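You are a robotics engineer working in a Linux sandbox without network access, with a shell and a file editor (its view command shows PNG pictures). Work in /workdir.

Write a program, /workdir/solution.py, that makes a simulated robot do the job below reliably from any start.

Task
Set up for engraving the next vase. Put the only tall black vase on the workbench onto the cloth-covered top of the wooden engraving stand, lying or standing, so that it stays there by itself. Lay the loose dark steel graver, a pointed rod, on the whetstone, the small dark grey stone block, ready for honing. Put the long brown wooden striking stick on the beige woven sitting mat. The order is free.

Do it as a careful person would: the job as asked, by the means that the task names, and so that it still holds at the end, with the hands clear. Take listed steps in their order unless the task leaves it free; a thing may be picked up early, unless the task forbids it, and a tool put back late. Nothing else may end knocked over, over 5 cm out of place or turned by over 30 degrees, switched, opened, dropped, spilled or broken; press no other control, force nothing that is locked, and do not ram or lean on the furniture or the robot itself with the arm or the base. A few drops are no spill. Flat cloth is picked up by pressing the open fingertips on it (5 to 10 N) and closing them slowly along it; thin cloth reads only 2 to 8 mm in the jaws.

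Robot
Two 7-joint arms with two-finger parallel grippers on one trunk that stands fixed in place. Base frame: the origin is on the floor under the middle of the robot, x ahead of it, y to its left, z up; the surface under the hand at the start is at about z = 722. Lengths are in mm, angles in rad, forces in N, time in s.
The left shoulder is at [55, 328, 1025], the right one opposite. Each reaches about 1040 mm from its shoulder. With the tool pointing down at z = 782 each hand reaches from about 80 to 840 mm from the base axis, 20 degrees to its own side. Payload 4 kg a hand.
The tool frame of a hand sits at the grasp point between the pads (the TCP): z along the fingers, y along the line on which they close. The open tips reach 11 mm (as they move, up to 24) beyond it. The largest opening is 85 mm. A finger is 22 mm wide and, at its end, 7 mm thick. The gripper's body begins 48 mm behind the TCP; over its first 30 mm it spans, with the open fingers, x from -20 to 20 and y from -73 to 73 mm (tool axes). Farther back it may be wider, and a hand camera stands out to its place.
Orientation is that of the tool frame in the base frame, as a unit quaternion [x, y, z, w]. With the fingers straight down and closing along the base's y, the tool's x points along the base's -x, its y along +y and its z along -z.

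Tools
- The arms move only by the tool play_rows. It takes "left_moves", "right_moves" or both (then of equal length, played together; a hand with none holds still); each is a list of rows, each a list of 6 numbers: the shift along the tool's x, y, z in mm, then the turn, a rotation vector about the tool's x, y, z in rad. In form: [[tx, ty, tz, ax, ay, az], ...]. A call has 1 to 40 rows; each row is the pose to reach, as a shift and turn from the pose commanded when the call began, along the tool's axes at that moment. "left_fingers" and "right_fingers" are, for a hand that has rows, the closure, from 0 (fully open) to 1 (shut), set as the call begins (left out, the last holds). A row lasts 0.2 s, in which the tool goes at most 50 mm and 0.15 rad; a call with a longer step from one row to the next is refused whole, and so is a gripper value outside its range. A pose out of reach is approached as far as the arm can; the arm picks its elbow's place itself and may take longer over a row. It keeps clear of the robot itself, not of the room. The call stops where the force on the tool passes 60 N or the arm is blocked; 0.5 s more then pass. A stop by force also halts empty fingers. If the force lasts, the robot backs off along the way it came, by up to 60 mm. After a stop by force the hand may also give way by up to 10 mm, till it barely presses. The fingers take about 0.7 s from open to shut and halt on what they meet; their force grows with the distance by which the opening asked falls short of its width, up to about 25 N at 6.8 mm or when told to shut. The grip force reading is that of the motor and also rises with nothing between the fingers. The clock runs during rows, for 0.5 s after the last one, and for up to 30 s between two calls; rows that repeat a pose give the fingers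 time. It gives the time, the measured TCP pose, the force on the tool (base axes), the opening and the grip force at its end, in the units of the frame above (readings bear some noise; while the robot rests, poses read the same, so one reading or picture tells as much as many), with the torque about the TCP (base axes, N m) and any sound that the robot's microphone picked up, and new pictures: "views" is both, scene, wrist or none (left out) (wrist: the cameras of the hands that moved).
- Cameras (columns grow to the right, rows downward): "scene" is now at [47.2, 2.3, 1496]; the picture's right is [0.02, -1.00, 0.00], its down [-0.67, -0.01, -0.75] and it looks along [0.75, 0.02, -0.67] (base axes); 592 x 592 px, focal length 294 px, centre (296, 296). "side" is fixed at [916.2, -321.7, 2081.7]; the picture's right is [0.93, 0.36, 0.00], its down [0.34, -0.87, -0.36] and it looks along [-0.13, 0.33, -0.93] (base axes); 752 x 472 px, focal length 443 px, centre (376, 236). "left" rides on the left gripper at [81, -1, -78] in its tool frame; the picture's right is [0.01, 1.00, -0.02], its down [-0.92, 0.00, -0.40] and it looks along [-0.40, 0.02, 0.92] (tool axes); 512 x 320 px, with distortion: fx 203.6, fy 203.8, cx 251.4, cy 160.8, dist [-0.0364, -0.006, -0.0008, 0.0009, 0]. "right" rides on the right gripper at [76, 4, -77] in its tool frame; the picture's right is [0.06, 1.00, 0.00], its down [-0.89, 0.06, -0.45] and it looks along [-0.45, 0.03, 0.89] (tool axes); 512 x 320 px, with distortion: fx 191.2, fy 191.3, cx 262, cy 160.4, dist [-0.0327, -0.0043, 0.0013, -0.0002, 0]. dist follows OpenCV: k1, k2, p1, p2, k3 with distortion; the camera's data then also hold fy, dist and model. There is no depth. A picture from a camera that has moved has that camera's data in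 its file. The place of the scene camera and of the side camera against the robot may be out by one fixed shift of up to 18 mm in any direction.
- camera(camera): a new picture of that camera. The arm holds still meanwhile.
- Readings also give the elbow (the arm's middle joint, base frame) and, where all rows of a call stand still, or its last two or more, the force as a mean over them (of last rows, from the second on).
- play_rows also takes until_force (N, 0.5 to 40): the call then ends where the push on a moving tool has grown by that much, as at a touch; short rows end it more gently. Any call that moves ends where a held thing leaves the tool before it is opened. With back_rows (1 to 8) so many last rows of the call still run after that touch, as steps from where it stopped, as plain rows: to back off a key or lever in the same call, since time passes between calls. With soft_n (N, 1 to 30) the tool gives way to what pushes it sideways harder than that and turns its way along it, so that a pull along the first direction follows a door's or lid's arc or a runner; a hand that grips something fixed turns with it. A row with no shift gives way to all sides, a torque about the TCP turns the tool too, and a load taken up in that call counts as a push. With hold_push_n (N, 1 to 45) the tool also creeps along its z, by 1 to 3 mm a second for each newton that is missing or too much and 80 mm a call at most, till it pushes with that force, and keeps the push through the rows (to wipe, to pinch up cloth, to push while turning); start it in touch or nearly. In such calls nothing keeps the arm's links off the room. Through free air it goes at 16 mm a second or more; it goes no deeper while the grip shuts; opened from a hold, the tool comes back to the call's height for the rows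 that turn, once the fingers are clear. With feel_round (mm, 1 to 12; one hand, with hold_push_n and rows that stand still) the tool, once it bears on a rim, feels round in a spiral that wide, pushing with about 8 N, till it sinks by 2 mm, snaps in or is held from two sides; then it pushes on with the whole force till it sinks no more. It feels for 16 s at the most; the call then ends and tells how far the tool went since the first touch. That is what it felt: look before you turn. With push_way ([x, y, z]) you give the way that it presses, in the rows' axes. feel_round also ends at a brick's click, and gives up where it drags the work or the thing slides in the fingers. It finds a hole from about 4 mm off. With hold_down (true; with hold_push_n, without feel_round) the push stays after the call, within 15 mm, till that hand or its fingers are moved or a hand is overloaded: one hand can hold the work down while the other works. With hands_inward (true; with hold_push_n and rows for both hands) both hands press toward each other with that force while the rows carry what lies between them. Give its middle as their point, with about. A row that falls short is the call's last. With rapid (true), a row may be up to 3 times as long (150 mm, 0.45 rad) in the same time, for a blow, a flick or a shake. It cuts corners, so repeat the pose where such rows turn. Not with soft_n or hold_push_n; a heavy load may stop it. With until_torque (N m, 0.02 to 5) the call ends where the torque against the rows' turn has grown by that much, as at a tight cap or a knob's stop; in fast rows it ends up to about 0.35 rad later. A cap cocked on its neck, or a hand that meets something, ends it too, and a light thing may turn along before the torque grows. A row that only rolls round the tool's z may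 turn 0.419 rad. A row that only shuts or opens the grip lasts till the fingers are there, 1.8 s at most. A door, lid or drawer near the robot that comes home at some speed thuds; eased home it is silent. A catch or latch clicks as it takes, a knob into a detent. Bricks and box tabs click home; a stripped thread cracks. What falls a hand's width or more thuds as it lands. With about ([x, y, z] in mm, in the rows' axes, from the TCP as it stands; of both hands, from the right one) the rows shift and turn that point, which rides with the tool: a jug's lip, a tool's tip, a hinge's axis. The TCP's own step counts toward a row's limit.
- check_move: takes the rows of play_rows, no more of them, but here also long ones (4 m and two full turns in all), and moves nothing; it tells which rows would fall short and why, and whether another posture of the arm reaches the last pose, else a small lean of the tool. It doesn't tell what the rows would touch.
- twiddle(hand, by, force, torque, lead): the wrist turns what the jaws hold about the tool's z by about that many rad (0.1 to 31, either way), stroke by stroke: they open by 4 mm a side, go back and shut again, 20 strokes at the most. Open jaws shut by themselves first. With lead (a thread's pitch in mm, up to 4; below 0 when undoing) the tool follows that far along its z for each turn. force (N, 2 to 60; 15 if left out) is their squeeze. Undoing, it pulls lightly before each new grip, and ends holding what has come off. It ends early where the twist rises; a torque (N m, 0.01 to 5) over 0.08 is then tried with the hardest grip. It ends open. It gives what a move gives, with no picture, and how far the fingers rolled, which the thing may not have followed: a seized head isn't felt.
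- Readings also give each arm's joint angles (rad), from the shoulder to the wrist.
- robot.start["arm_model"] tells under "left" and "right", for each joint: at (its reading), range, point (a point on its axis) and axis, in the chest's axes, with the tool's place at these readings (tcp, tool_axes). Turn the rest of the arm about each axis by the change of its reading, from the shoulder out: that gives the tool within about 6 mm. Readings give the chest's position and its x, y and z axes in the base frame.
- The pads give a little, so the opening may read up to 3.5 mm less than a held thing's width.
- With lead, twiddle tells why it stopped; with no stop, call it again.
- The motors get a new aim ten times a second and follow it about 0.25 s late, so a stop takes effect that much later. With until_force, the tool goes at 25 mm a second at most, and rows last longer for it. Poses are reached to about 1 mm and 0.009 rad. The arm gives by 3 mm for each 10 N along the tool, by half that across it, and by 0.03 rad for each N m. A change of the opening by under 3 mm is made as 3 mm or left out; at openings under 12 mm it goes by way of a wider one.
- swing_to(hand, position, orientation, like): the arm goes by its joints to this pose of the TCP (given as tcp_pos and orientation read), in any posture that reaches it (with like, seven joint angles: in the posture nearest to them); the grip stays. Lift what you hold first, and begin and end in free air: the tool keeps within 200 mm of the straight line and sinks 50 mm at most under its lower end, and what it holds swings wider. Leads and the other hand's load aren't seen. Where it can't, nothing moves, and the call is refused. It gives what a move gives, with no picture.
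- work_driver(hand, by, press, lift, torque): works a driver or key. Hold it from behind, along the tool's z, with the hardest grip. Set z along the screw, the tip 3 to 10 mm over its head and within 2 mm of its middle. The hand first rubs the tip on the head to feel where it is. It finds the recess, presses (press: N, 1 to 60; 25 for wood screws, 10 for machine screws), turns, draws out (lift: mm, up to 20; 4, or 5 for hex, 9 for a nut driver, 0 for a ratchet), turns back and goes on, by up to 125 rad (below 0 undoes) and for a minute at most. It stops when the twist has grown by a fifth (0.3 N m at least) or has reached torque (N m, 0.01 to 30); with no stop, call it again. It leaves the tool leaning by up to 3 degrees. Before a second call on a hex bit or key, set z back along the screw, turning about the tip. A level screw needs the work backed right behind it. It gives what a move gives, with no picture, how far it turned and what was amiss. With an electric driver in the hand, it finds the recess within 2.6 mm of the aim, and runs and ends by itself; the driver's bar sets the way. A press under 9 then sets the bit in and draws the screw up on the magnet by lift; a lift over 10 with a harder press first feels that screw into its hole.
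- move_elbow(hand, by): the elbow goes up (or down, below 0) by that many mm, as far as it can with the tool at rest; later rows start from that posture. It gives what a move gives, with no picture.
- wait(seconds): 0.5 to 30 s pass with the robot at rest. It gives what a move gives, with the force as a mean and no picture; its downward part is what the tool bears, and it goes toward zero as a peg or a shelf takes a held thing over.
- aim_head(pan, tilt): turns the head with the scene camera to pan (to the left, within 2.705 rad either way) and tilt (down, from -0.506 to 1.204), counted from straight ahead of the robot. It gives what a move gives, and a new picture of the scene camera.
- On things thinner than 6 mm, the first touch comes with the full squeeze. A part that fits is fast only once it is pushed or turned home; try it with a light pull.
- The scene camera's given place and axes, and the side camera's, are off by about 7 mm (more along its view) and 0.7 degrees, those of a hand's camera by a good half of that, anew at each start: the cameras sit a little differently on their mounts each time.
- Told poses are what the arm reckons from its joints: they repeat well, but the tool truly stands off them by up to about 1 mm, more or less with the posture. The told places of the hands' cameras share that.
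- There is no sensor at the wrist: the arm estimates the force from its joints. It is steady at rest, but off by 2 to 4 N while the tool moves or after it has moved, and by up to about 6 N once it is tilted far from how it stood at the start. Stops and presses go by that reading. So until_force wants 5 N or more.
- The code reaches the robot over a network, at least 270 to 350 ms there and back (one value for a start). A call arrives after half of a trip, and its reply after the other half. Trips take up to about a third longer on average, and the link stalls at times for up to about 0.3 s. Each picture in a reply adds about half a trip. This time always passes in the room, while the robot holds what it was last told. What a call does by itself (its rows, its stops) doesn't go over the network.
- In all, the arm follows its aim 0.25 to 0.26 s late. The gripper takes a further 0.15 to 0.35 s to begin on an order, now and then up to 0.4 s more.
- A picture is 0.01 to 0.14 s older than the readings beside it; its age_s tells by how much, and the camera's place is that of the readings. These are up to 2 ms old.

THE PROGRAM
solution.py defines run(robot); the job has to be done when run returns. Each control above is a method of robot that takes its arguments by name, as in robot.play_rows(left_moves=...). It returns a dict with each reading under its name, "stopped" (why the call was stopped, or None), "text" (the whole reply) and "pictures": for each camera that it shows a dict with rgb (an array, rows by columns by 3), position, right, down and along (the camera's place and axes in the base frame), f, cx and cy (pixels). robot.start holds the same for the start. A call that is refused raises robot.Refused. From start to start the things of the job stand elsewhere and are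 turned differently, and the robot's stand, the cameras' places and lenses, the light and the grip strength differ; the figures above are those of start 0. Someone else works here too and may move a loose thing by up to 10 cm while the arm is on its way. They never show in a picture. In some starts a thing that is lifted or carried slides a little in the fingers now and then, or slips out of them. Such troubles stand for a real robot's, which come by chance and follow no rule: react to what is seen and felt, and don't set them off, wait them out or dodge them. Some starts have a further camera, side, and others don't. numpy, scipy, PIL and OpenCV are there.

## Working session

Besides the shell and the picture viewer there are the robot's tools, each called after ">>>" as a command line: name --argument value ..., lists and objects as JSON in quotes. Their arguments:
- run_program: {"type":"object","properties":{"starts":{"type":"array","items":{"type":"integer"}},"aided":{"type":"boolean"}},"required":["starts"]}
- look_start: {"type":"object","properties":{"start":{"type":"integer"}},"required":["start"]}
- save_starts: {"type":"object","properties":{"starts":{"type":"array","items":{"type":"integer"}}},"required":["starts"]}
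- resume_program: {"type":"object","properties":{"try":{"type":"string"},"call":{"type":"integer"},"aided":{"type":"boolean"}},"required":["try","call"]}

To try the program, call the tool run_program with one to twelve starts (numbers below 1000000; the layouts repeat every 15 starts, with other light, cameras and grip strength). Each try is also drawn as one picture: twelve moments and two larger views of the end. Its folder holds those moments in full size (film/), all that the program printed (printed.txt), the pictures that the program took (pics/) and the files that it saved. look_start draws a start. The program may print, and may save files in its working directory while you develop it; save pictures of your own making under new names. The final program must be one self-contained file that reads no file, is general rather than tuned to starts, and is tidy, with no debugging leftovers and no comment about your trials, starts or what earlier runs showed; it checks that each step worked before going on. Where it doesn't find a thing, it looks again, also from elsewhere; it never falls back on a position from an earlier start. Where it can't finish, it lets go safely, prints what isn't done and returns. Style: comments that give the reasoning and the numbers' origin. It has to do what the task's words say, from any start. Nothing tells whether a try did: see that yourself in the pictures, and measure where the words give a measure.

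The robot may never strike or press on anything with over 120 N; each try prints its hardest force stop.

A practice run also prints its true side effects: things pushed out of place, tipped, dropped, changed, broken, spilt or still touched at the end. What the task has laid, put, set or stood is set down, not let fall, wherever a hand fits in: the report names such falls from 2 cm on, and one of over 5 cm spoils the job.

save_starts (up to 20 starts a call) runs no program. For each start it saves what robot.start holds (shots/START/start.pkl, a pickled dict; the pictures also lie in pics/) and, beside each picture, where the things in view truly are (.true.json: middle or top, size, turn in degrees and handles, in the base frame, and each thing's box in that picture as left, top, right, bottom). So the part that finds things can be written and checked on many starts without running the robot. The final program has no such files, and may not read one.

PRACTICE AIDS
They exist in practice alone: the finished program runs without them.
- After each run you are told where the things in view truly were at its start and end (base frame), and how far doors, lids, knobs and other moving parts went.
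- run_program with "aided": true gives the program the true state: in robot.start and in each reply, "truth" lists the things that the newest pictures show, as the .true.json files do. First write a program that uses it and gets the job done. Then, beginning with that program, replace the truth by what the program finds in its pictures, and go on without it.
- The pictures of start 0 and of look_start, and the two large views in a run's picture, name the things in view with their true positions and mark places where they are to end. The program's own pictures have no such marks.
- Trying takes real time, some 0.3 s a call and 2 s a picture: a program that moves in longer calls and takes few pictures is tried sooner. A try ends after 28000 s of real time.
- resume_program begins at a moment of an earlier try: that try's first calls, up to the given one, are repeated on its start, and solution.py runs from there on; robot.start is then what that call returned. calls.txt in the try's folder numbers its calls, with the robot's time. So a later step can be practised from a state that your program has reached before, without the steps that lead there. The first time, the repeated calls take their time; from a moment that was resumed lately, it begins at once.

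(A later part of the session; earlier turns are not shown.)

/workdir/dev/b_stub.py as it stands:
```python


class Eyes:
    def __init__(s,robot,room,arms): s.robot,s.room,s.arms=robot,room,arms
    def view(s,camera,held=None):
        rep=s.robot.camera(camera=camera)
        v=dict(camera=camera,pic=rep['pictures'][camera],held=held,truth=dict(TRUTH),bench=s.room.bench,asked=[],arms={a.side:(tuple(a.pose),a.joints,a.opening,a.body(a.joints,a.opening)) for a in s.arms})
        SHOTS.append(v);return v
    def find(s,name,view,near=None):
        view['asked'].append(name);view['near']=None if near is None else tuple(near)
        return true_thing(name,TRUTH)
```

```bash
cd /workdir && ls dev runs | head -100 && wc -l dev/*.py && cat dev/mk.sh && cat dev/a_motion.py
```

```text
dev:
a_motion.py
b_stub.py
base0.py
c_job.py
cam.py
ex1.py
ex2.py
ex3.py
ex4.py
fake.py
kin0.py
lg.sh
mk.sh
summ.py
t1.py
t2.py
t3.py
t4.py
t5.py
t6.py
v1.py
z_log.py

runs:
002_start2
003_start2
004_start2
005_start2
006_start0
006_start1
006_start5
007_start0
007_start1
007_start5
008_start11
008_start12
008_start14
008_start6
009_start14
009_start26
009_start29
009_start4
009_start9
010_start15
010_start16
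010_start17
010_start18
010_start19
010_start20
010_start21
010_start22
011_start14
011_start23
011_start24
011_start25
011_start26
011_start27
011_start28
011_start33
011_start35
011_start37
  534 dev/a_motion.py
   11 dev/b_stub.py
   45 dev/base0.py
  517 dev/c_job.py
   11 dev/cam.py
   30 dev/ex1.py
   34 dev/ex2.py
   35 dev/ex3.py
   35 dev/ex4.py
   28 dev/fake.py
   19 dev/kin0.py
   19 dev/summ.py
   20 dev/t1.py
   33 dev/t2.py
    8 dev/t3.py
   12 dev/t4.py
   13 dev/t5.py
   18 dev/t6.py
   20 dev/v1.py
   40 dev/z_log.py
 1482 total
#!/bin/bash
# mk.sh aided|log|final
cd /workdir
case $1 in
 aided) cat dev/a_motion.py dev/b_stub.py dev/c_job.py dev/z_log.py > solution.py;;
 log) cat dev/a_motion.py dev/b_vision.py dev/c_job.py dev/z_log.py dev/z_eyes.py > solution.py;;
 final) cat dev/a_motion.py dev/b_vision.py dev/c_job.py > solution.py;;
esac
python3 -m py_compile solution.py && wc -l solution.py
"""Set up the engraver's bench: vase on the stand, stick on the mat, graver on the whetstone.

Lengths are in mm, angles in rad and forces in N, all in the robot's base frame.

The head camera finds the things, a hand camera measures each again just before it is
touched, and heights are found by touch. Every motion is first played through on a model of
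the arm, for reach, clearance and the load on the shoulder. Each of the three jobs is a loop
of looking and acting that ends only when a picture shows the thing in its place.
"""
import itertools
from collections import namedtuple

import cv2
import numpy as np
from scipy.spatial import cKDTree
from scipy.spatial.transform import Rotation

UP = np.array([0.0, 0.0, 1.0])

# From the robot's description.
NOMINAL_BENCH = 722.0   # good to about 1 cm; serves only until the bench has been touched
FULL_OPENING = 85.0
TIP = 24.0              # how far the nearly shut fingertips reach beyond the TCP
FINGER = 11.0           # half a finger's width


class Trouble(Exception):
    """A step did not go as planned; the job looks again and plans anew."""


# ---------------------------------------------------------------- geometry

def unit(v):
    return np.asarray(v, float) / np.linalg.norm(v)


def way(angle):
    """The level direction with this bearing."""
    return np.array([np.cos(angle), np.sin(angle), 0.0])


def bearing(v):
    return float(np.arctan2(v[1], v[0]))


def level_distance(a, b):
    return float(np.hypot(a[0] - b[0], a[1] - b[1]))


def wrap(angle, period=2 * np.pi):
    return (angle + period / 2) % period - period / 2


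def turn(rotation_vector):
    return Rotation.from_rotvec(rotation_vector).as_matrix()


def turn_of(matrix):
    return Rotation.from_matrix(matrix).as_rotvec()


def pointing(heading, pitch):
    """Tool axes for fingers that point `pitch` below level, jaws level and camera on top."""
    z = way(heading) * np.cos(pitch) - UP * np.sin(pitch)
    x = way(heading) * np.sin(pitch) + UP * np.cos(pitch)
    return np.column_stack([x, np.cross(z, x), z])


def chain(a, b, spacing=12.0):
    """Points along the line from a to b."""
    return np.linspace(a, b, int(np.linalg.norm(np.subtract(b, a)) / spacing) + 2)


class Pose(namedtuple("Pose", "p R")):
    """A place and the three axes (columns of R)."""

    def shifted(self, by):
        return Pose(self.p + by, self.R)

    def raised(self, by):
        return self.shifted(UP * by)

    def backed(self, by):
        return self.shifted(-self.R[:, 2] * by)

    def gap(self, other):
        """Distance and angle to another pose."""
        return np.linalg.norm(other.p - self.p), np.linalg.norm(turn_of(self.R.T @ other.R))

    def towards(self, other, part):
        return Pose(self.p + (other.p - self.p) * part,
                    self.R @ turn(turn_of(self.R.T @ other.R) * part))

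    def carried(self, source, target):
        """Where this grip ends when the thing in it goes from `source` to `target`."""
        spin = turn(UP * (target.yaw - source.yaw))
        return Pose(target.p + spin @ (self.p - source.p), spin @ self.R)


class Thing(namedtuple("Thing", "p yaw scale shape score", defaults=(0.0, 1.0, None, 0.0))):
    """A thing as seen: the middle of its underside, its bearing, its size against its shape's."""

    def section(self, x):
        """A long thing's half width and height at x."""
        return [np.interp(x, self.shape[:, 0], self.shape[:, i]) for i in (1, 2)]

    def place(self, own_points):
        return self.p + self.scale * np.asarray(own_points, float) @ turn(UP * self.yaw).T

    def own(self, points):
        return (points - self.p) @ turn(UP * self.yaw) / self.scale


# ---------------------------------------------------------------- the things' shapes
# Dimensions of the things themselves, in their own axes (x along, y across, z up).

# The vase as (height, radius): foot, tapering body, shoulder, neck, ring, neck, crown.
VASE = np.array([(0, 45), (12, 43), (28, 27), (120, 37), (225, 46), (245, 44), (262, 32),
                 (285, 21), (305, 20), (320, 27), (335, 20), (362, 22), (385, 33), (402, 48)], float)
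NECK = 350.0            # between ring and crown: the crown's flare hangs in the jaws if they slip
NECK_WIDTHS = (34, 58)  # jaw readings on the 40 mm neck, up to where its flare begins to bear

# The stand's x runs uphill along the groove in its top, from the middle of the part of the top
# that lies behind the cord.
TOP_HEIGHT, TOP_SLOPE = 340.0, 0.096
CLOTH = np.array([(140, -92), (140, 126), (-20, 95), (-160, 72), (-285, 48), (-280, -95),
                  (-235, -114), (-160, -102), (0, -100), (90, -105)], float)
CORD = -140.0           # where the cord crosses the middle of the top

MAT = np.array([(128, -255), (132, 257), (-122, 278), (-133, -277)], float)
MAT_THICKNESS = 3.0

# Long things as (x, half width, height), thick end first.
STICK = np.array([(-136, 22, 32), (-20, 21.5, 32), (35, 15, 32), (136, 13.5, 32)], float)
STICK_ON_EDGE = np.array([(-136, 16, 47), (-20, 16, 43), (35, 16, 35), (136, 16, 30)], float)
GRAVER = np.array([(-62, 5.5, 11), (25, 5, 10), (62, 1, 6)], float)
STONE = np.array([(-48, 24, 18), (48, 24, 18)], float)
# Centres of mass of these outlines.
STICK_BALANCE, GRAVER_BALANCE = -14.0, -11.0
# Jaw readings that can be a grip across them.
STICK_WIDTHS, GRAVER_WIDTHS = (20, 54), (4, 16)


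def top_point(stand, x, y=0.0):
    return stand.place([x, y, TOP_HEIGHT + TOP_SLOPE * x])


def balls(points, radius):
    """Rows of (x, y, z, radius): the form in which all bodies are checked for clearance."""
    points = np.atleast_2d(points)
    return np.column_stack([points, np.broadcast_to(radius, len(points))])


def stand_balls(stand):
    parts = [chain((-265, y * 0.75 - 25, 298), (120, y, 335)) for y in range(-88, 115, 22)]
    for side in (-1, 1):
        parts.append(chain((-180, side * 118, 0), (-180, side * 60, 280)))
        parts.append(chain((110, side * 120, 0), (105, side * 75, 310)))
    parts += [chain((x, -95, 85), (x, 95, 85)) for x in (-180, 110)]             # cross braces
    parts += [chain((-175, 60, 285), (-175, 235, 285)), chain((40, 60, 305), (40, 210, 305))]  # pegs
    parts.append(chain((-118, -88, 300), (-90, -60, 70)))                        # hanging cord
    return balls(stand.place(np.vstack(parts)), 21.0)


def vase_balls(foot, axis=UP):
    heights = np.arange(30.0, 390.0, 25.0)
    radii = np.max([np.interp(heights + d, *VASE.T) for d in (-25, 0, 25)], axis=0)
    return balls(foot + heights[:, None] * axis, radii)


def rod_balls(thing):
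    end = thing.shape[-1, 0] - thing.shape[0, 1] / 2
    xs = np.linspace(-end, end, 11)
    half, height = thing.section(xs)
    return balls(thing.place(np.column_stack([xs, 0 * xs, height / 2])), np.maximum(half, height / 2) * thing.scale)


def hand_balls(opening):
    """The hand in tool axes; the first four balls are the fingers."""
    half = opening / 2
    pairs = [(0, half + 3, 8, 12), (0, half + 9, -18, 15), (0, half / 2 + 32, -52, 21),
             (0, 20, -68, 21), (60, 27, -155, 32)]
    middle = [(0, 0, -108, 39), (0, 0, -145, 41), (0, 0, -195, 46), (0, 0, -250, 46), (82, 0, -85, 30)]
    return np.array([(x, s * y, z, r) for x, y, z, r in pairs for s in (-1, 1)] + middle, float)


def to_base(pose, body):
    return balls(pose.p + body[:, :3] @ pose.R.T, body[:, 3])


def to_tool(pose, body):
    return balls((body[:, :3] - pose.p) @ pose.R, body[:, 3])


class Room:
    """The bench's height, the things as last seen, and the bodies that an arm keeps clear of."""

    def __init__(self):
        self.bench = NOMINAL_BENCH
        self.things = {}
        self.bodies = {}

    def note(self, name, thing):
        self.things[name] = thing
        if name == "stand":
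            self.put(name, stand_balls(thing))
        elif name == "vase":
            self.put(name, vase_balls(thing.p, self.lean(thing.p) @ UP))
        elif name in ("stick", "stone"):
            self.put(name, rod_balls(thing))
        return thing

    def on_stand(self, foot):
        return foot[2] > self.bench + TOP_HEIGHT / 2

    def lean(self, foot):
        """The turn from upright of a vase that stands here: on the stand it leans with the top."""
        return turn(-TOP_SLOPE * way(self.things["stand"].yaw + np.pi / 2)) if self.on_stand(foot) else np.eye(3)

    def put(self, name, body):
        if body is None or not len(body):
            self.bodies.pop(name, None)
        else:
            self.bodies[name] = (cKDTree(body[:, :3]), body[:, 3])

    def clearance(self, body, ignore=()):
        least = np.inf
        for name, (tree, radii) in self.bodies.items():
            if name not in ignore:
                distance, nearest = tree.query(body[:, :3])
                least = min(least, (distance - radii[nearest] - body[:, 3]).min())
        return least


# ---------------------------------------------------------------- an arm

# One straight piece of a planned motion: where it ends, the jaws' opening, the body held (in
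# tool axes) and its weight, and the names of the things that the hand is meant to touch.
Leg = namedtuple("Leg", "pose opening held weight ignore", defaults=(FULL_OPENING, None, 0.0, ()))


class Arm:
    """One arm: its kinematic model, planning on that model, and the calls that move it."""

    # Link masses (kg) of a 7-joint arm of this size, with gripper, and where they sit along
    # the upper arm (0 to 1), the forearm (1 to 2) and the hand (2 to 3).
    MASSES = np.array([1.16, 1.16, 0.93, 0.68, 0.68, 0.5, 1.0])
    MASS_PLACES = np.array([0.24, 0.78, 1.24, 1.87, 2.15, 2.44, 2.70])
    # The shoulder of such an arm cannot rise against more than 33 N m. The stretched arm alone
    # takes 31 of these, so it is this that limits the reach with something in the hand.
    SHOULDER_LIMIT = 32.5

    def __init__(self, robot, side, room):
        self.robot, self.side, self.room = robot, side, room
        self.reading = robot.start
        self.shut = False
        model = robot.start["arm_model"][side]
        chest = Pose(np.array(robot.start["chest position"]), np.array(robot.start["chest axes"]).T)
        self.model_at = np.array(model["at"])
        self.limits = np.array(model["range"])
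        self.points = chest.p + np.array(model["point"]) @ chest.R.T
        self.axes = np.array([unit(chest.R @ axis) for axis in model["axis"]])
        self.tool = Pose(chest.p + chest.R @ model["tcp"], chest.R @ np.array(model["tool_axes"]).T)
        # With all joints at zero the arm points straight up and its axes run z, y, z, y, z, y, z.
        self.upright, joints, axes = self.forward(np.zeros(7))
        self.signs = np.sign(axes.sum(axis=1))
        self.shoulder = np.array([*joints[0, :2], joints[1, 2]])
        self.upper, self.fore, self.hand = np.diff([*joints[1::2, 2], self.upright.p[2]])
        self.outward = np.sign(self.shoulder[1])
        self.mark()

    # ---- readings

    @property
    def pose(self):
        return Pose(np.array(self.reading[self.side + "_tcp_pos"], float),
                    Rotation.from_quat(self.reading[self.side + "_orientation"]).as_matrix())

    @property
    def joints(self):
        return np.array(self.reading[self.side + "_joint angles"], float)

    @property
    def opening(self):
        return float(self.reading[self.side + "_gripper_width"])

    @property
    def holding(self):
        return self.shut and self.opening > 3

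    @property
    def load(self):
        """The downward force on the tool."""
        return -float(self.reading[self.side + "_ft_force"][2])

    # ---- the model

    def forward(self, q):
        """The tool's pose, and each joint's place and axis."""
        spins = turn(self.axes * (q - self.model_at)[:, None])
        R, shift = np.eye(3), np.zeros(3)
        joints, axes = np.empty((7, 3)), np.empty((7, 3))
        for i in range(7):
            joints[i], axes[i] = R @ self.points[i] + shift, R @ self.axes[i]
            R = R @ spins[i]
            shift = joints[i] - R @ self.points[i]
        return Pose(R @ self.tool.p + shift, R @ self.tool.R), joints, axes

    def spare_reach(self, pose):
        """How much farther the wrist could go before the elbow is straight."""
        return self.upper + self.fore - np.linalg.norm(pose.backed(self.hand).p - self.shoulder)

    def heading(self, point):
        return bearing(point - self.shoulder)

    def drawn_in(self, point, reach):
        """The level shift that brings a point to within this distance of the shoulder."""
        return -way(self.heading(point)) * max(0.0, level_distance(point, self.shoulder) - reach)

    def solve(self, q, pose):
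        """The joints for a pose near that of q, by least joint motion as in play_rows; or None."""
        for _ in range(8):
            now, joints, axes = self.forward(q)
            # 300 mm a radian, the hand's length, puts turns on the scale of shifts.
            error = np.r_[pose.p - now.p, 300 * turn_of(pose.R @ now.R.T)]
            if np.linalg.norm(error) < 0.7:
                return q
            jacobian = np.vstack([np.cross(axes, now.p - joints).T, 300 * axes.T])
            step = jacobian.T @ np.linalg.solve(jacobian @ jacobian.T + 10 * np.eye(6), error)
            q = np.clip(q + step * min(1.0, 0.3 / np.abs(step).max()), *self.limits.T)
        return None

    def slack(self, q):
        """The least distance of a joint from its stops; a straight elbow is not counted."""
        room = np.abs(self.limits - q[:, None])
        room[3, 0] = np.inf
        return room.min()

    def postures(self, pose, swivels=(0.0, 0.45, -0.45, 0.9, -0.9)):
        """Joint angles for a pose, with the elbow up and then swung outward or inward."""
        line = pose.backed(self.hand).p - self.shoulder
        span = np.linalg.norm(line)
        along = (span ** 2 + self.upper ** 2 - self.fore ** 2) / (2 * span)
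        if abs(along) >= self.upper:
            return
        left = unit(np.cross(UP, line))
        for swivel in swivels:
            out = np.cross(line / span, left) * np.cos(swivel) + left * np.sin(swivel) * self.outward
            elbow = line / span * along + out * np.sqrt(self.upper ** 2 - along ** 2)
            found = []
            for shoulder_flip, wrist_flip in itertools.product((1, -1), repeat=2):
                angles = [bearing(elbow * shoulder_flip), np.arccos(elbow[2] / self.upper) * shoulder_flip]
                fore = Rotation.from_euler("ZY", angles).inv().apply(unit(line - elbow))
                angles += [bearing(fore), np.arccos(np.clip(fore[2], -1, 1))]
                rest = turn(UP * angles[0]) @ Rotation.from_euler("YZY", angles[1:]).as_matrix()
                rest = rest.T @ pose.R @ self.upright.R.T
                angles += [bearing(rest[:, 2] * wrist_flip), np.arccos(np.clip(rest[2, 2], -1, 1)) * wrist_flip]
                angles.append(bearing(Rotation.from_euler("ZY", angles[4:]).inv().apply(rest[:, 0])))
                found.append(np.array(angles) * self.signs)
            # Of the four mirror solutions the two with the least twist leave most room to move.
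            for q in sorted(found, key=lambda q: np.sum(q[::2] ** 2))[:2]:
                q = self.solve(q, pose) if self.slack(q) > 0.1 else None
                if q is not None and self.slack(q) > 0.1:
                    yield q

    def body(self, q, opening):
        pose, joints, _ = self.forward(q)
        links = np.vstack([np.linspace(joints[1], joints[3], 7), np.linspace(joints[3], joints[5], 7)])
        return np.vstack([to_base(pose, hand_balls(opening)), balls(links, 54.0)])

    def clearance(self, q, leg):
        """The least distance of the arm, and of what it holds, from the room."""
        body = self.body(q, leg.opening)
        # Only the fingers may come down to the bench.
        if (body[4:, 2] - body[4:, 3]).min() < self.room.bench + 3:
            return -np.inf
        least = self.room.clearance(body, (*leg.ignore, self.side))
        if leg.held is not None:
            held = to_base(self.forward(q)[0], leg.held)
            least = min(least, self.room.clearance(held, (*leg.ignore, self.side)))
        return least

    def shoulder_torque(self, q, weight):
        pose, joints, axes = self.forward(q)
        levers = (np.vstack([joints[1::2], pose.p]) - joints[1]) @ np.cross(axes[1], UP) / 1000
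        return abs(9.81 * self.MASSES @ np.interp(self.MASS_PLACES, range(4), levers) + weight * levers[3])

    # ---- planning

    def rehearse(self, q, legs, margin):
        """Whether the legs can be played from the posture q, `margin` clear of the room."""
        start = self.forward(q)[0]
        for leg in legs:
            distance, angle = start.gap(leg.pose)
            steps = int(max(distance / 20, angle / 0.08)) + 1
            for i in range(1, steps + 1):
                q = self.solve(q, start.towards(leg.pose, i / steps))
                if (q is None or self.slack(q) < 0.06 or self.clearance(q, leg) < margin
                        or self.shoulder_torque(q, leg.weight) > self.SHOULDER_LIMIT):
                    return False
            start = leg.pose
        return True

    def plan(self, legs, margin):
        """A posture at the first leg's pose from which all the legs can be played, or None."""
        for leg in legs:
            if self.spare_reach(leg.pose) < 1:
                return None
        for leg in legs:
            hand = hand_balls(leg.opening)
            hand = to_base(leg.pose, hand if leg.held is None else np.vstack([hand, leg.held]))
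            if self.room.clearance(hand, (*leg.ignore, self.side)) < margin:
                return None
        return next((q for q in self.postures(legs[0].pose)
                     if self.rehearse(q, legs, margin) and self.route(q)), None)

    def route(self, goal):
        """Postures to pass on a way by the joints to `goal` that is clear of the room; or None."""
        start, leg = self.joints, Leg(None, self.opening)
        lowest = min(self.room.bench + 90, *(self.forward(q)[0].p[2] - 10 for q in (start, goal)))
        margin = min(35.0, *(self.clearance(q, leg) - 3 for q in (start, goal)))

        def clear(a, b):
            return all(self.clearance(q, leg) >= margin and self.forward(q)[0].p[2] >= lowest
                       for q in np.linspace(a, b, int(np.abs(b - a).max() / 0.04) + 2))

        if clear(start, goal):
            return [goal]
        # Detours round the midway posture, mostly with the shoulder raised; the shortest first.
        detours = np.random.default_rng(0).normal(0, 0.45, (250, 7)) - [0, 0.3, 0, 0, 0, 0, 0]
        for detour in sorted(detours * [1, 1, 0.6, 1, 0.4, 1, 0.2], key=np.linalg.norm):
            via = np.clip((start + goal) / 2 + detour, self.limits[:, 0] + 0.2, self.limits[:, 1] - 0.2)
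            if self.clearance(via, leg) >= margin and clear(start, via) and clear(via, goal):
                return [via, goal]
        return None

    # ---- moving

    def call(self, control, **arguments):
        """Runs a control and tells why it stopped, if it did."""
        try:
            self.reading = getattr(self.robot, control)(**arguments)
        except self.robot.Refused as refusal:
            raise Trouble(f"{control} was refused: {refusal}") from None
        return self.reading["stopped"]

    def play(self, rows, **options):
        return self.call("play_rows", **{self.side + "_moves": np.asarray(rows, float).tolist()}, **options)

    def rest(self, seconds):
        self.call("wait", seconds=seconds)

    def fingers(self, opening):
        self.shut = opening == 0
        self.play([np.zeros(6)], **{self.side + "_fingers": float(np.clip(1 - opening / FULL_OPENING, 0, 1))})

    def spread(self, opening):
        if abs(self.opening - opening) > 3:
            self.fingers(opening)

    def rows(self, pose, speed, eased=True):
        """Rows along the straight line to a pose, at this mean speed in mm/s if the joints allow."""
        now, q = self.pose, self.joints
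        whole = np.r_[now.R.T @ (pose.p - now.p), turn_of(now.R.T @ pose.R)]
        # A row's limits make a radian worth 333 mm.
        length = max(np.linalg.norm(whole[:3]), 333 * np.linalg.norm(whole[3:]), 0.1)
        parts = np.linspace(0, 1, int(length / 6) + 2)
        times = [0.0]
        for part in parts[1:]:
            after = self.solve(q, now.towards(pose, part))
            after = q if after is None else after
            # Near full stretch a small step takes a large turn of the shoulder, which then has
            # little torque to spare for it: the less it has, the slower it is asked to turn.
            spare = self.SHOULDER_LIMIT - self.shoulder_torque(after, max(self.load, 2))
            rate = np.clip(0.04 + 0.025 * spare, 0.04, 0.5)
            times.append(times[-1] + max(length * parts[1] / speed, np.abs(after - q).max() / 0.5,
                                         abs(after[1] - q[1]) / rate))
            q = after
        # A row lasts 0.2 s. Easing in and out raises the top speed by pi / 2, which at 150 mm/s
        # is still within a row's 50 mm.
        clock = np.linspace(0, 1, int(np.clip(np.ceil(times[-1] / 0.2), 2, 40)) + 1)[1:]
        clock = (1 - np.cos(np.pi * clock)) / 2 if eased else clock
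        return np.outer(np.interp(clock * times[-1], times, parts), whole)

    def confirm(self, pose, stopped):
        if not stopped and self.pose.gap(pose)[0] > 4:    # a loaded arm lags
            self.rest(1.0)
        if not stopped and self.pose.gap(pose)[0] > 4:    # after a press the rows begin off the hand's place
            stopped = self.play(self.rows(pose, 30))
        if stopped:
            raise Trouble(f"the {self.side} arm stopped: {stopped}")
        distance, angle = self.pose.gap(pose)
        if distance > 12 or angle > 0.08:
            raise Trouble(f"the {self.side} hand ended {distance:.0f} mm and {angle:.2f} rad off its aim")

    def move(self, pose, speed=150.0):
        self.confirm(pose, self.play(self.rows(pose, speed)))

    def feel(self, pose, force, speed=15.0):
        """Goes slowly toward a pose; tells whether something was touched on the way."""
        return self.play(self.rows(pose, speed, eased=False), until_force=force) is not None

    def swing(self, start, goal):
        """Goes by the joints, in pieces well within swing_to's bounds of 200 mm aside, 50 down."""
        track = np.array([self.forward(q)[0].p for q in np.linspace(start, goal, 11)])
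        aside = np.linalg.norm(track - np.linspace(track[0], track[-1], 11), axis=1).max()
        if aside > 120 or track[:, 2].min() < min(track[0, 2], track[-1, 2]) - 25:
            self.swing(start, (start + goal) / 2)
            self.swing((start + goal) / 2, goal)
            return
        pose = self.forward(goal)[0]
        self.confirm(pose, self.call("swing_to", hand=self.side, position=pose.p.tolist(), like=goal.tolist(),
                                     orientation=Rotation.from_matrix(pose.R).as_quat().tolist()))

    def travel(self, goal):
        if np.abs(goal - self.joints).max() < 0.1 and self.pose.gap(self.forward(goal)[0])[0] < 3:
            return
        route = self.route(goal)
        if route is None:
            raise Trouble(f"no clear way for the {self.side} arm")
        for q in route:
            self.swing(self.joints, q)

    def park(self):
        """Out to the side, pointing down: clear of the work, the other arm and the head's view."""
        heading = 1.15 * self.outward
        pose = Pose(self.shoulder + way(heading) * 340 + UP * 130, pointing(heading, np.pi / 2))
        if self.pose.gap(pose)[0] > 15 or self.pose.gap(pose)[1] > 0.1:
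            self.travel(next(self.postures(pose)))
        self.mark()

    def mark(self):
        """Enters the arm in the room. Only one works at a time, so a resting arm's entry holds."""
        self.room.put(self.side, self.body(self.joints, self.opening))
```

```bash
cd /workdir && sed -n 1,420p dev/c_job.py
```

```text
# ---------------------------------------------------------------- planning

# An arm, the posture to begin in, the legs from there, and what kind of action they make.
Plan = namedtuple("Plan", "arm posture legs kind", defaults=("carry",))

CARRY = 60.0            # carrying height: low, in case of a slip, yet over the 35 mm of small things
ARMS = ("right", "left")
STICK_WEIGHT = 2.3      # 330 cm3 of hardwood
# From how far the shoulder can lift these things; farther off they are first slid in to there.
STICK_REACH, VASE_REACH = 880.0, 850.0


def first(candidates):
    return next((candidate for candidate in candidates if candidate), None)


def checked(arm, legs, margin, kind="carry"):
    posture = arm.plan(legs, margin)
    return None if posture is None else Plan(arm, posture, legs, kind)


def finger_depth(R, opening):
    """How far the fingers' lowest corner lies under the TCP."""
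    return -TIP * R[2, 2] + FINGER * abs(R[2, 0]) + (opening / 2 + 7) * abs(R[2, 1])


def towed(stick, x, pull):
    """Where the stick ends when its point x slides by `pull`: it swings in behind like a trailer."""
    lever, yaw = x - STICK_BALANCE, stick.yaw
    for _ in range(10):   # 75 mm is its radius of gyration, about its length over the root of 12
        yaw += pull @ way(yaw + np.pi / 2) / 10 * lever / (lever ** 2 + 75 ** 2)
    return stick._replace(p=stick.place([x, 0, 0]) + pull - way(yaw) * x * stick.scale, yaw=yaw)


class Planner:
    """Chooses arms, grips and ways for the things as last seen. It moves nothing."""

    def __init__(self, room, arms):
        self.room, self.arms, self.things = room, arms, room.things
        self.vase_weight = 11.5   # a hollow brass vase of this size, on the heavy side, until weighed

    def nearest_arms(self, point):
        return sorted(self.arms, key=lambda arm: level_distance(arm.shoulder, point))

    def view(self, point, distances):
        """A pose from which a hand's camera looks down on a point."""
        def plans():
            for distance, arm, pitch, skew in itertools.product(
                    distances, self.nearest_arms(point), (0.75, 0.55, 1.0, 0.35, 1.3), (0, 0.3, -0.3)):
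                # The camera sits 80 mm above and behind the TCP. A point 0.2 rad under the line
                # of the fingers shows in the free upper half of its picture.
                heading = arm.heading(point) + skew
                R, sight = pointing(heading, pitch), pointing(heading, pitch + 0.2)[:, 2]
                yield checked(arm, [Leg(Pose(point - sight * distance - R @ [80, 0, -78], R))], 45)
        return first(plans())

    def bench(self):
        """The way down to the near half of the mat, which the stand does not overhang."""
        def plans():
            for x, y in itertools.product((-50, -80), (0, 80, -80)):
                spot = self.things["mat"].place([x, y, 0]) + UP * TIP
                for arm in self.nearest_arms(spot):
                    pose = Pose(spot, pointing(arm.heading(spot), np.pi / 2))
                    yield checked(arm, [Leg(pose.raised(100), 0), Leg(pose.raised(30), 0), Leg(pose, 0)], 25)
        return first(plans())

    # ---- the vase

    def vase_holds(self, arm, foot, sliding=False):
        """Legs that take the neck of a vase standing on `foot` from the side, and lift it."""
        lean = self.room.lean(foot)
        for skew in (0, 0.35, -0.35, 0.7, -0.7, 1.0, -1.0):
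            # With the neck 5 mm beyond the TCP it is on the pads, and the crown clears the camera.
            grip = Pose(foot + lean @ UP * NECK * self.things["vase"].scale,
                        lean @ pointing(arm.heading(foot) + skew, 0)).backed(5)
            held = Leg(grip, 45, to_tool(grip, vase_balls(foot, lean @ UP)), self.vase_weight,
                       ["vase", "stone", "stick", "stand"])
            slid = held._replace(pose=grip.shifted(arm.drawn_in(foot, VASE_REACH)), weight=0) if sliding else held
            legs = [Leg(grip.backed(120), ignore=["vase"]), Leg(grip, ignore=["vase"]),
                    slid, held._replace(pose=slid.pose.raised(CARRY))]
            if arm.plan(legs, 15) is not None:
                yield legs

    def vase_carry(self, arm, foot, target, sliding=False):
        ends = list(itertools.islice(self.vase_holds(arm, target), 2))
        starts = itertools.islice(self.vase_holds(arm, foot, sliding), 2 if ends else 0)
        for (start, grip, slid, lift), (away, _, down, above) in itertools.product(starts, ends):
            high = lift._replace(pose=lift.pose.raised(above.pose.p[2] - lift.pose.p[2]), ignore=["vase"])
            plan = checked(arm, [start, grip, slid, lift, high, above._replace(ignore=["vase"]), down, away], 15)
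            if plan:
                return plan
        return None

    def vase(self, vase):
        """Onto the stand; where no arm bears the vase at both ends, onto the mat for a new grip."""
        stand, mat, giver = self.things["stand"], self.things["mat"], self.nearest_arms(vase.p)[0]
        # The top has a shallow groove along its middle, in which the foot would rock. The flats
        # on either side of it, behind the cord, carry it well.
        targets = [top_point(stand, x, y) for y in (50, -56) for x in (-65, -85)]
        stops = [mat.place([x, y, MAT_THICKNESS]) for x in (-50, 0, 50) for y in range(-180, 181, 60)]
        stops = [stop for stop in stops if level_distance(stop, vase.p) > 50]
        stops.sort(key=lambda stop: level_distance(stop, vase.p))

        def plans():
            for target in targets:
                yield from (self.vase_carry(arm, vase.p, target) for arm in self.nearest_arms(target))
            for target in targets:
                taker = self.nearest_arms(target)[0]
                if first(self.vase_holds(taker, target)) and first(self.vase_holds(giver, vase.p, sliding=True)):
                    yield from (self.vase_carry(giver, vase.p, stop, sliding=True) for stop in stops
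                                if self.vase_carry(taker, stop, target))
        return first(plans())

    # ---- the stick

    def stick_grips(self, stick, offsets):
        """Grips across the stick, at these distances along it, the squarest and steepest first."""
        xs = np.linspace(*stick.shape[[0, -1], 0], 70)
        back = stick.place(np.column_stack([xs, 0 * xs, 1.1 * stick.section(xs)[1]]))
        choices = itertools.product(enumerate(offsets), np.radians([90, 75, 60, 50, 42, 36, 31, 26, 21, 17]),
                                    (0, 0.12, -0.12), (0, 0.12, -0.12), (0, np.pi))
        for (_, offset), pitch, lean, skew, sense in sorted(
                choices, key=lambda c: 0.3 * c[0][0] - np.sin(c[1]) + 3 * abs(c[2]) + 4 * abs(c[3])):
            heading = stick.yaw + sense + skew
            R = turn(way(heading) * lean) @ pointing(heading, pitch)
            grip = Pose(stick.place([offset, 0, 0]) + UP * (finger_depth(R, 75) + 5), R)
            if all(arm.spare_reach(grip) < 4 for arm in self.arms):
                continue
            # A flat hand must not come down on the part of the stick that lies under its palm.
            x, y, z = ((back - grip.p) @ R).T
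            if not ((z < -46) & (x > -21) | (z < -78) & (np.hypot(x, y) < 40)).any():
                yield grip

    @staticmethod
    def stick_legs(arm, stick, grip, lift, stops=()):
        """In to a grip and up; then by way of the stops, down at the last of them and away."""
        held = Leg(grip, 40, to_tool(grip, rod_balls(stick)), STICK_WEIGHT, ["stick"])
        slid = grip.shifted(arm.drawn_in(grip.p, STICK_REACH)).raised(3)
        legs = [Leg(grip.backed(55).raised(50), 75), Leg(grip, 75, ignore=["stick"]),
                held._replace(pose=slid, weight=0)]
        poses = [slid.raised(lift)] + [grip.carried(stick, stop).raised(lift) for stop in stops]
        legs += [held._replace(pose=pose) for pose in poses]
        if stops:
            end = poses[-1].raised(-lift)
            legs += [held._replace(pose=end), Leg(end.backed(50).raised(50), ignore=["stick"])]
        return legs

    def stick_carry(self, stick, margin):
        """Takes the stick near its balance point and lays it along the mat."""
        mat = self.things["mat"]
        # First out from beside the stand, then across in front of it.
        out = mat.place([-5, min(mat.own(stick.p)[1], -200), 0])
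        takes = ((arm, grip) for grip in self.stick_grips(stick, STICK_BALANCE + np.array([0, -20, 20, -40, 40]))
                 for arm in self.nearest_arms(grip.p) if checked(arm, self.stick_legs(arm, stick, grip, CARRY), margin))
        for arm, grip in itertools.islice(takes, 5):
            # The mat is 260 mm deep: turned by up to 0.6 rad the stick still lies wholly on it.
            for skew, y, sense, part in itertools.product((0, 0.3, -0.3, 0.6, -0.6), (0, -60, 60), (1, -1), (0.5, 0, 1)):
                laid = Thing(mat.place([-5, y, MAT_THICKNESS]), mat.yaw + sense * np.pi / 2 + skew)
                spin = wrap(laid.yaw - stick.yaw)
                if abs(spin) < 2.2:
                    via = Thing(out, stick.yaw + part * spin)
                    plan = checked(arm, self.stick_legs(arm, stick, grip, CARRY, [via, laid]), margin)
                    if plan:
                        return plan
        return None

    def stick_draw(self, stick, margin):
        """Takes a far stick by whatever part can be gripped and draws it nearer, end on."""
        offsets = sorted(range(-132, 133, 22), key=lambda x: abs(x - STICK_BALANCE))
        takes = ((arm, grip) for grip in self.stick_grips(stick, offsets)
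                 for arm in self.nearest_arms(grip.p) if checked(arm, self.stick_legs(arm, stick, grip, 12), margin))
        for arm, grip in itertools.islice(takes, 5):
            # At 880 mm from the shoulder the hand can come down on the stick at 60 degrees.
            for reach, aside, part in itertools.product((880, 920), (0, 0.05, -0.05, 0.1, -0.1), (1, 0.5, 0)):
                heading = arm.heading(stick.p) + aside
                drawn = stick._replace(p=arm.shoulder * [1, 1, 0] + way(heading) * reach + UP * stick.p[2],
                                       yaw=stick.yaw + part * wrap(heading - stick.yaw, np.pi))
                if self.room.clearance(rod_balls(drawn), ("stick", *ARMS)) > 70:
                    plan = checked(arm, self.stick_legs(arm, stick, grip, 12, [drawn]), margin, "draw")
                    if plan:
                        return plan
        return None

    def stick_ease(self, stick):
        """The reach and room to spare for a good grip on the stick; 40 mm are plenty."""
        middle = stick.place([STICK_BALANCE, 0, STICK[0, 2]])
        grips = [Pose(middle, pointing(stick.yaw + sense, 0.75)) for sense in (0, np.pi)]
        return max(min(40, max(arm.spare_reach(grip) for arm in self.arms),
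                       self.room.clearance(to_base(grip, hand_balls(75)), ("stick", *ARMS))) for grip in grips)

    def stick_pulls(self, stick, lengths):
        """Pulls (arm, place along the stick, shift) that leave it easier to grip, the best first."""
        found, ease = [], self.stick_ease(stick)
        for arm, x, aside, length in itertools.product(
                self.arms, (-112, -80, -45, 20, 50, 80, 112), (0, 0.45, -0.45, 0.9, -0.9), lengths):
            pull = -way(arm.heading(stick.place([x, 0, 0])) + aside) * length
            after = towed(stick, x, pull)
            body = rod_balls(after)
            # Sliding, the stick would shove the mat and the scraps beside it: it stays behind them.
            if (self.things["mat"].own(body[:, :3])[:, 0].min() > MAT[0, 0] + 70
                    and self.room.clearance(body, ("stick", *ARMS)) > 15):
                gain = self.stick_ease(after) - ease - 0.05 * length - 10 * abs(aside)
                if gain > 3:
                    found.append((gain, arm, x, pull))
        return [pull[1:] for pull in sorted(found, key=lambda pull: -pull[0])]

    def stick_rake(self, stick, across, margin):
        """Lays the shut fingertips on the stick, `across` half widths past its middle, and pulls."""
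        hooked = across > 1
        far_side = -np.sign(stick.own(self.nearest_arms(stick.p)[0].shoulder)[1])
        for arm, x, pull in self.stick_pulls(stick, (50, 100, 150, 200) if hooked else (55,)):
            # A hook takes the edge that lies behind it; at too flat an angle it would slide along.
            sideways = unit(pull) @ way(stick.yaw + np.pi / 2)
            if hooked and abs(sideways) < 0.45:
                continue
            half, height = stick.section(x)
            spot = stick.place([x, (-np.sign(sideways) if hooked else far_side) * half * across, height])
            for skew, pitch in itertools.product((0, 0.3, -0.3, 0.6, -0.6), np.radians([55, 45, 36, 29, 23, 17])):
                R = pointing(arm.heading(spot) + skew, pitch)
                on = Pose(spot - R @ [-FINGER, 0, TIP], R)
                poses = on.raised(18), on.raised(-4), on.shifted(pull), on.shifted(pull).raised(70)
                legs = [Leg(on.backed(40).raised(50), 0)] + [Leg(pose, 0, ignore=["stick"]) for pose in poses]
                plan = checked(arm, legs, margin, "rake")
                if plan:
                    return plan
        return None

    def stick(self, stick):
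        """The surest way there is to get the stick to the mat, or at least nearer."""
        def plans():
            for margin in (28, 10):
                yield self.stick_carry(stick, margin)
                yield self.stick_draw(stick, margin)
                yield self.stick_rake(stick, 1.6, margin)
            for across in (0.8, 0.4, 0.0, -0.3, -0.6):
                yield self.stick_rake(stick, across, 10)
        return first(plans())

    # ---- the graver

    def graver_layings(self, graver, grip):
        """Legs that lay the graver along the stone, its balance point on the stone's middle."""
        stone = self.things["stone"]
        for skew in (0, 0.25, -0.25):
            for yaw in sorted(stone.yaw + skew + np.array([0, np.pi]), key=lambda yaw: abs(wrap(yaw - graver.yaw))):
                middle = stone.place([0, 0, STONE[0, 2]]) - way(yaw) * GRAVER_BALANCE
                end = grip.carried(graver, Thing(middle, yaw))
                yield [Leg(end.raised(CARRY), 10), Leg(end, 10, ignore=["stone"]),
                       Leg(end.raised(80), 35, ignore=["stone"])]

    def graver(self, graver):
        for pitch, arm, sense in itertools.product(
                np.radians([90, 78, 102, 65, 115]), self.nearest_arms(self.things["stone"].p), (0, np.pi)):
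            R = pointing(graver.yaw + sense, pitch)
            grip = Pose(graver.place([GRAVER_BALANCE, 0, 0]) + UP * (finger_depth(R, 0) + 1), R)
            legs = [Leg(grip.raised(70), 45), Leg(grip, 45, ignore=["stone"]),
                    Leg(grip.raised(CARRY + STONE[0, 2]), 10, ignore=["stone"])]
            plan = first(checked(arm, legs + laying, 10) for laying in self.graver_layings(graver, grip))
            if plan:
                return plan
        return None


# ---------------------------------------------------------------- the job

ROUNDS = 8              # of looking and acting, for each of the three jobs


class Job:
    def __init__(self, robot):
        self.room = Room()
        self.things = self.room.things
        self.arms = [Arm(robot, side, self.room) for side in ARMS]
        head = robot.start["pictures"]["scene"]["position"]
        self.room.put("head", np.vstack([balls(chain((0, 0, 900), (0, 0, head[2])), 45.0), balls(head, 70.0)]))
        self.eyes = Eyes(robot, self.room, self.arms)
        self.planner = Planner(self.room, self.arms)
        self.way_out = None       # the arm that is among the things, and the leg that takes it out
        self.trail = []           # the poses that the thing in its jaws has come by

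    # ---- looking

    def park(self):
        for arm in sorted(self.arms, key=lambda arm: -arm.pose.p[0]):
            arm.park()

    def survey(self, *names):
        self.park()
        view = self.eyes.view("scene")
        for name in names:
            thing = self.eyes.find(name, view)
            if thing is None:
                raise Trouble(f"the {name} was not found")
            self.room.note(name, thing)

    def look(self, arm, name, held=None):
        """Measures a thing anew with a hand's camera."""
        thing = self.eyes.find(name, self.eyes.view(arm.side, held), near=self.things[name])
        if thing is None:
            raise Trouble(f"the {arm.side} hand's camera does not show the {name}")
        return self.room.note(name, thing)

    def look_from_above(self, name, point):
        plan = self.planner.view(point, (330, 420, 520))
        if plan is None:
            raise Trouble(f"no hand gets a close view of the {name}")
        self.begin(plan)
        return self.look(plan.arm, name)

    # ---- moving among the things

    def begin(self, plan):
        """Brings the plan's arm to its first pose, with the other one out of the way."""
        for arm in self.arms:
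            if arm is not plan.arm:
                arm.park()
        plan.arm.travel(plan.posture)
        plan.arm.spread(plan.legs[0].opening)

    def approach(self, name, planner):
        """Goes to just before a thing and looks at it, till it is where the plan takes it to be."""
        plan = planner(self.things[name])
        for _ in range(5):
            if plan is None:
                raise Trouble(f"no arm can get at the {name}")
            self.begin(plan)
            arm, expected = plan.arm, self.things[name]
            seen = self.look(arm, name)
            plan = planner(seen)
            if (plan and plan.arm is arm and level_distance(expected.p, seen.p) < 35
                    and arm.pose.gap(plan.legs[0].pose)[0] < 70):
                self.begin(plan)
                return plan
        raise Trouble(f"the {name} is not seen in the same place twice")

    def go_in(self, plan, name, goal, steps):
        """Closes in on a thing in steps, and makes sure before each that it is still there."""
        arm, start, planned = plan.arm, plan.legs[0], self.things[name]
        self.way_out = (arm, start)
        for step in range(1, steps + 1):
            if arm.feel(start.pose.towards(goal, step / steps), 8, speed=25) and arm.pose.gap(goal)[0] > 14:
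                raise Trouble(f"the hand met something on its way to the {name}")
            if level_distance(self.look(arm, name).p, planned.p) > 16:
                raise Trouble(f"the {name} is no longer where it was")
            self.room.note(name, planned)

    def grip(self, arm, widths):
        arm.fingers(0)
        if not widths[0] <= arm.opening <= widths[1]:
            raise Trouble(f"the jaws closed to {arm.opening:.0f} mm")

    def carry(self, arm, poses, speed):
        for pose in poses:
            self.trail.append(arm.pose)
            arm.move(pose, speed)
            if not arm.holding:
                raise Trouble("the thing slipped out of the fingers")

    def set_down(self, arm, pose, force, away):
        """Lowers what is held, from just above its place, until it bears; then lets it go."""
        if not arm.feel(pose.raised(-12), force):
            raise Trouble("nothing was felt under the thing")
        self.trail, self.way_out = [], (arm, away)
        self.leave()

    def leave(self):
        arm, away = self.way_out
        if arm.holding:   # a little at first, so that the thing settles while the pads still guard it
            arm.fingers(arm.opening + 7)
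        arm.spread(away.opening)
        arm.move(away.pose, 50)
        self.way_out = None

    def recover(self):
        """Puts what is still held back where it came from, and takes the hand out."""
        if self.way_out is None:
            return
        arm, start = self.way_out
        while len(self.trail) > 1 and arm.holding:
            arm.move(self.trail.pop(), 60)
        if self.trail and arm.holding:
            arm.feel(self.trail[0].raised(-10), 8, speed=20)
        elif self.trail:
            self.way_out = (arm, start._replace(pose=arm.pose.raised(40).backed(40), opening=0))
        self.trail = []
        self.leave()

    # ---- the steps

    def touch_bench(self):
        """Finds the bench's height with the shut fingertips."""
        self.survey("mat", "stand", "vase")
        plan = self.planner.bench()
        if plan is None:
            raise Trouble("no arm reaches the mat")
        self.begin(plan)
        arm, (high, low, level) = plan.arm, plan.legs
        self.way_out = (arm, high)
        arm.move(low.pose)
        if not arm.feel(level.pose.raised(-25), 6):
            raise Trouble("the bench was not felt")
        self.room.bench = arm.pose.p[2] - TIP - MAT_THICKNESS
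        self.leave()
        self.survey("mat", "stand", "vase", "stick", "stone")
        self.look_from_above("stand", top_point(self.things["stand"], -50))
        return True

    def vase_round(self):
        self.survey("vase")
        if self.room.on_stand(self.things["vase"].p):
            return True
        plan = self.approach("vase", self.planner.vase)
        arm, (_, grip, slid, _, high, above, down, away) = plan.arm, plan.legs
        # The vase tips at a push of 1 N, far less than the arm feels, and falls once its neck has
        # been pushed by 85 mm. Steps of 40 mm cannot do that.
        self.go_in(plan, "vase", grip.pose, 3)
        self.grip(arm, NECK_WIDTHS)
        empty = arm.load
```

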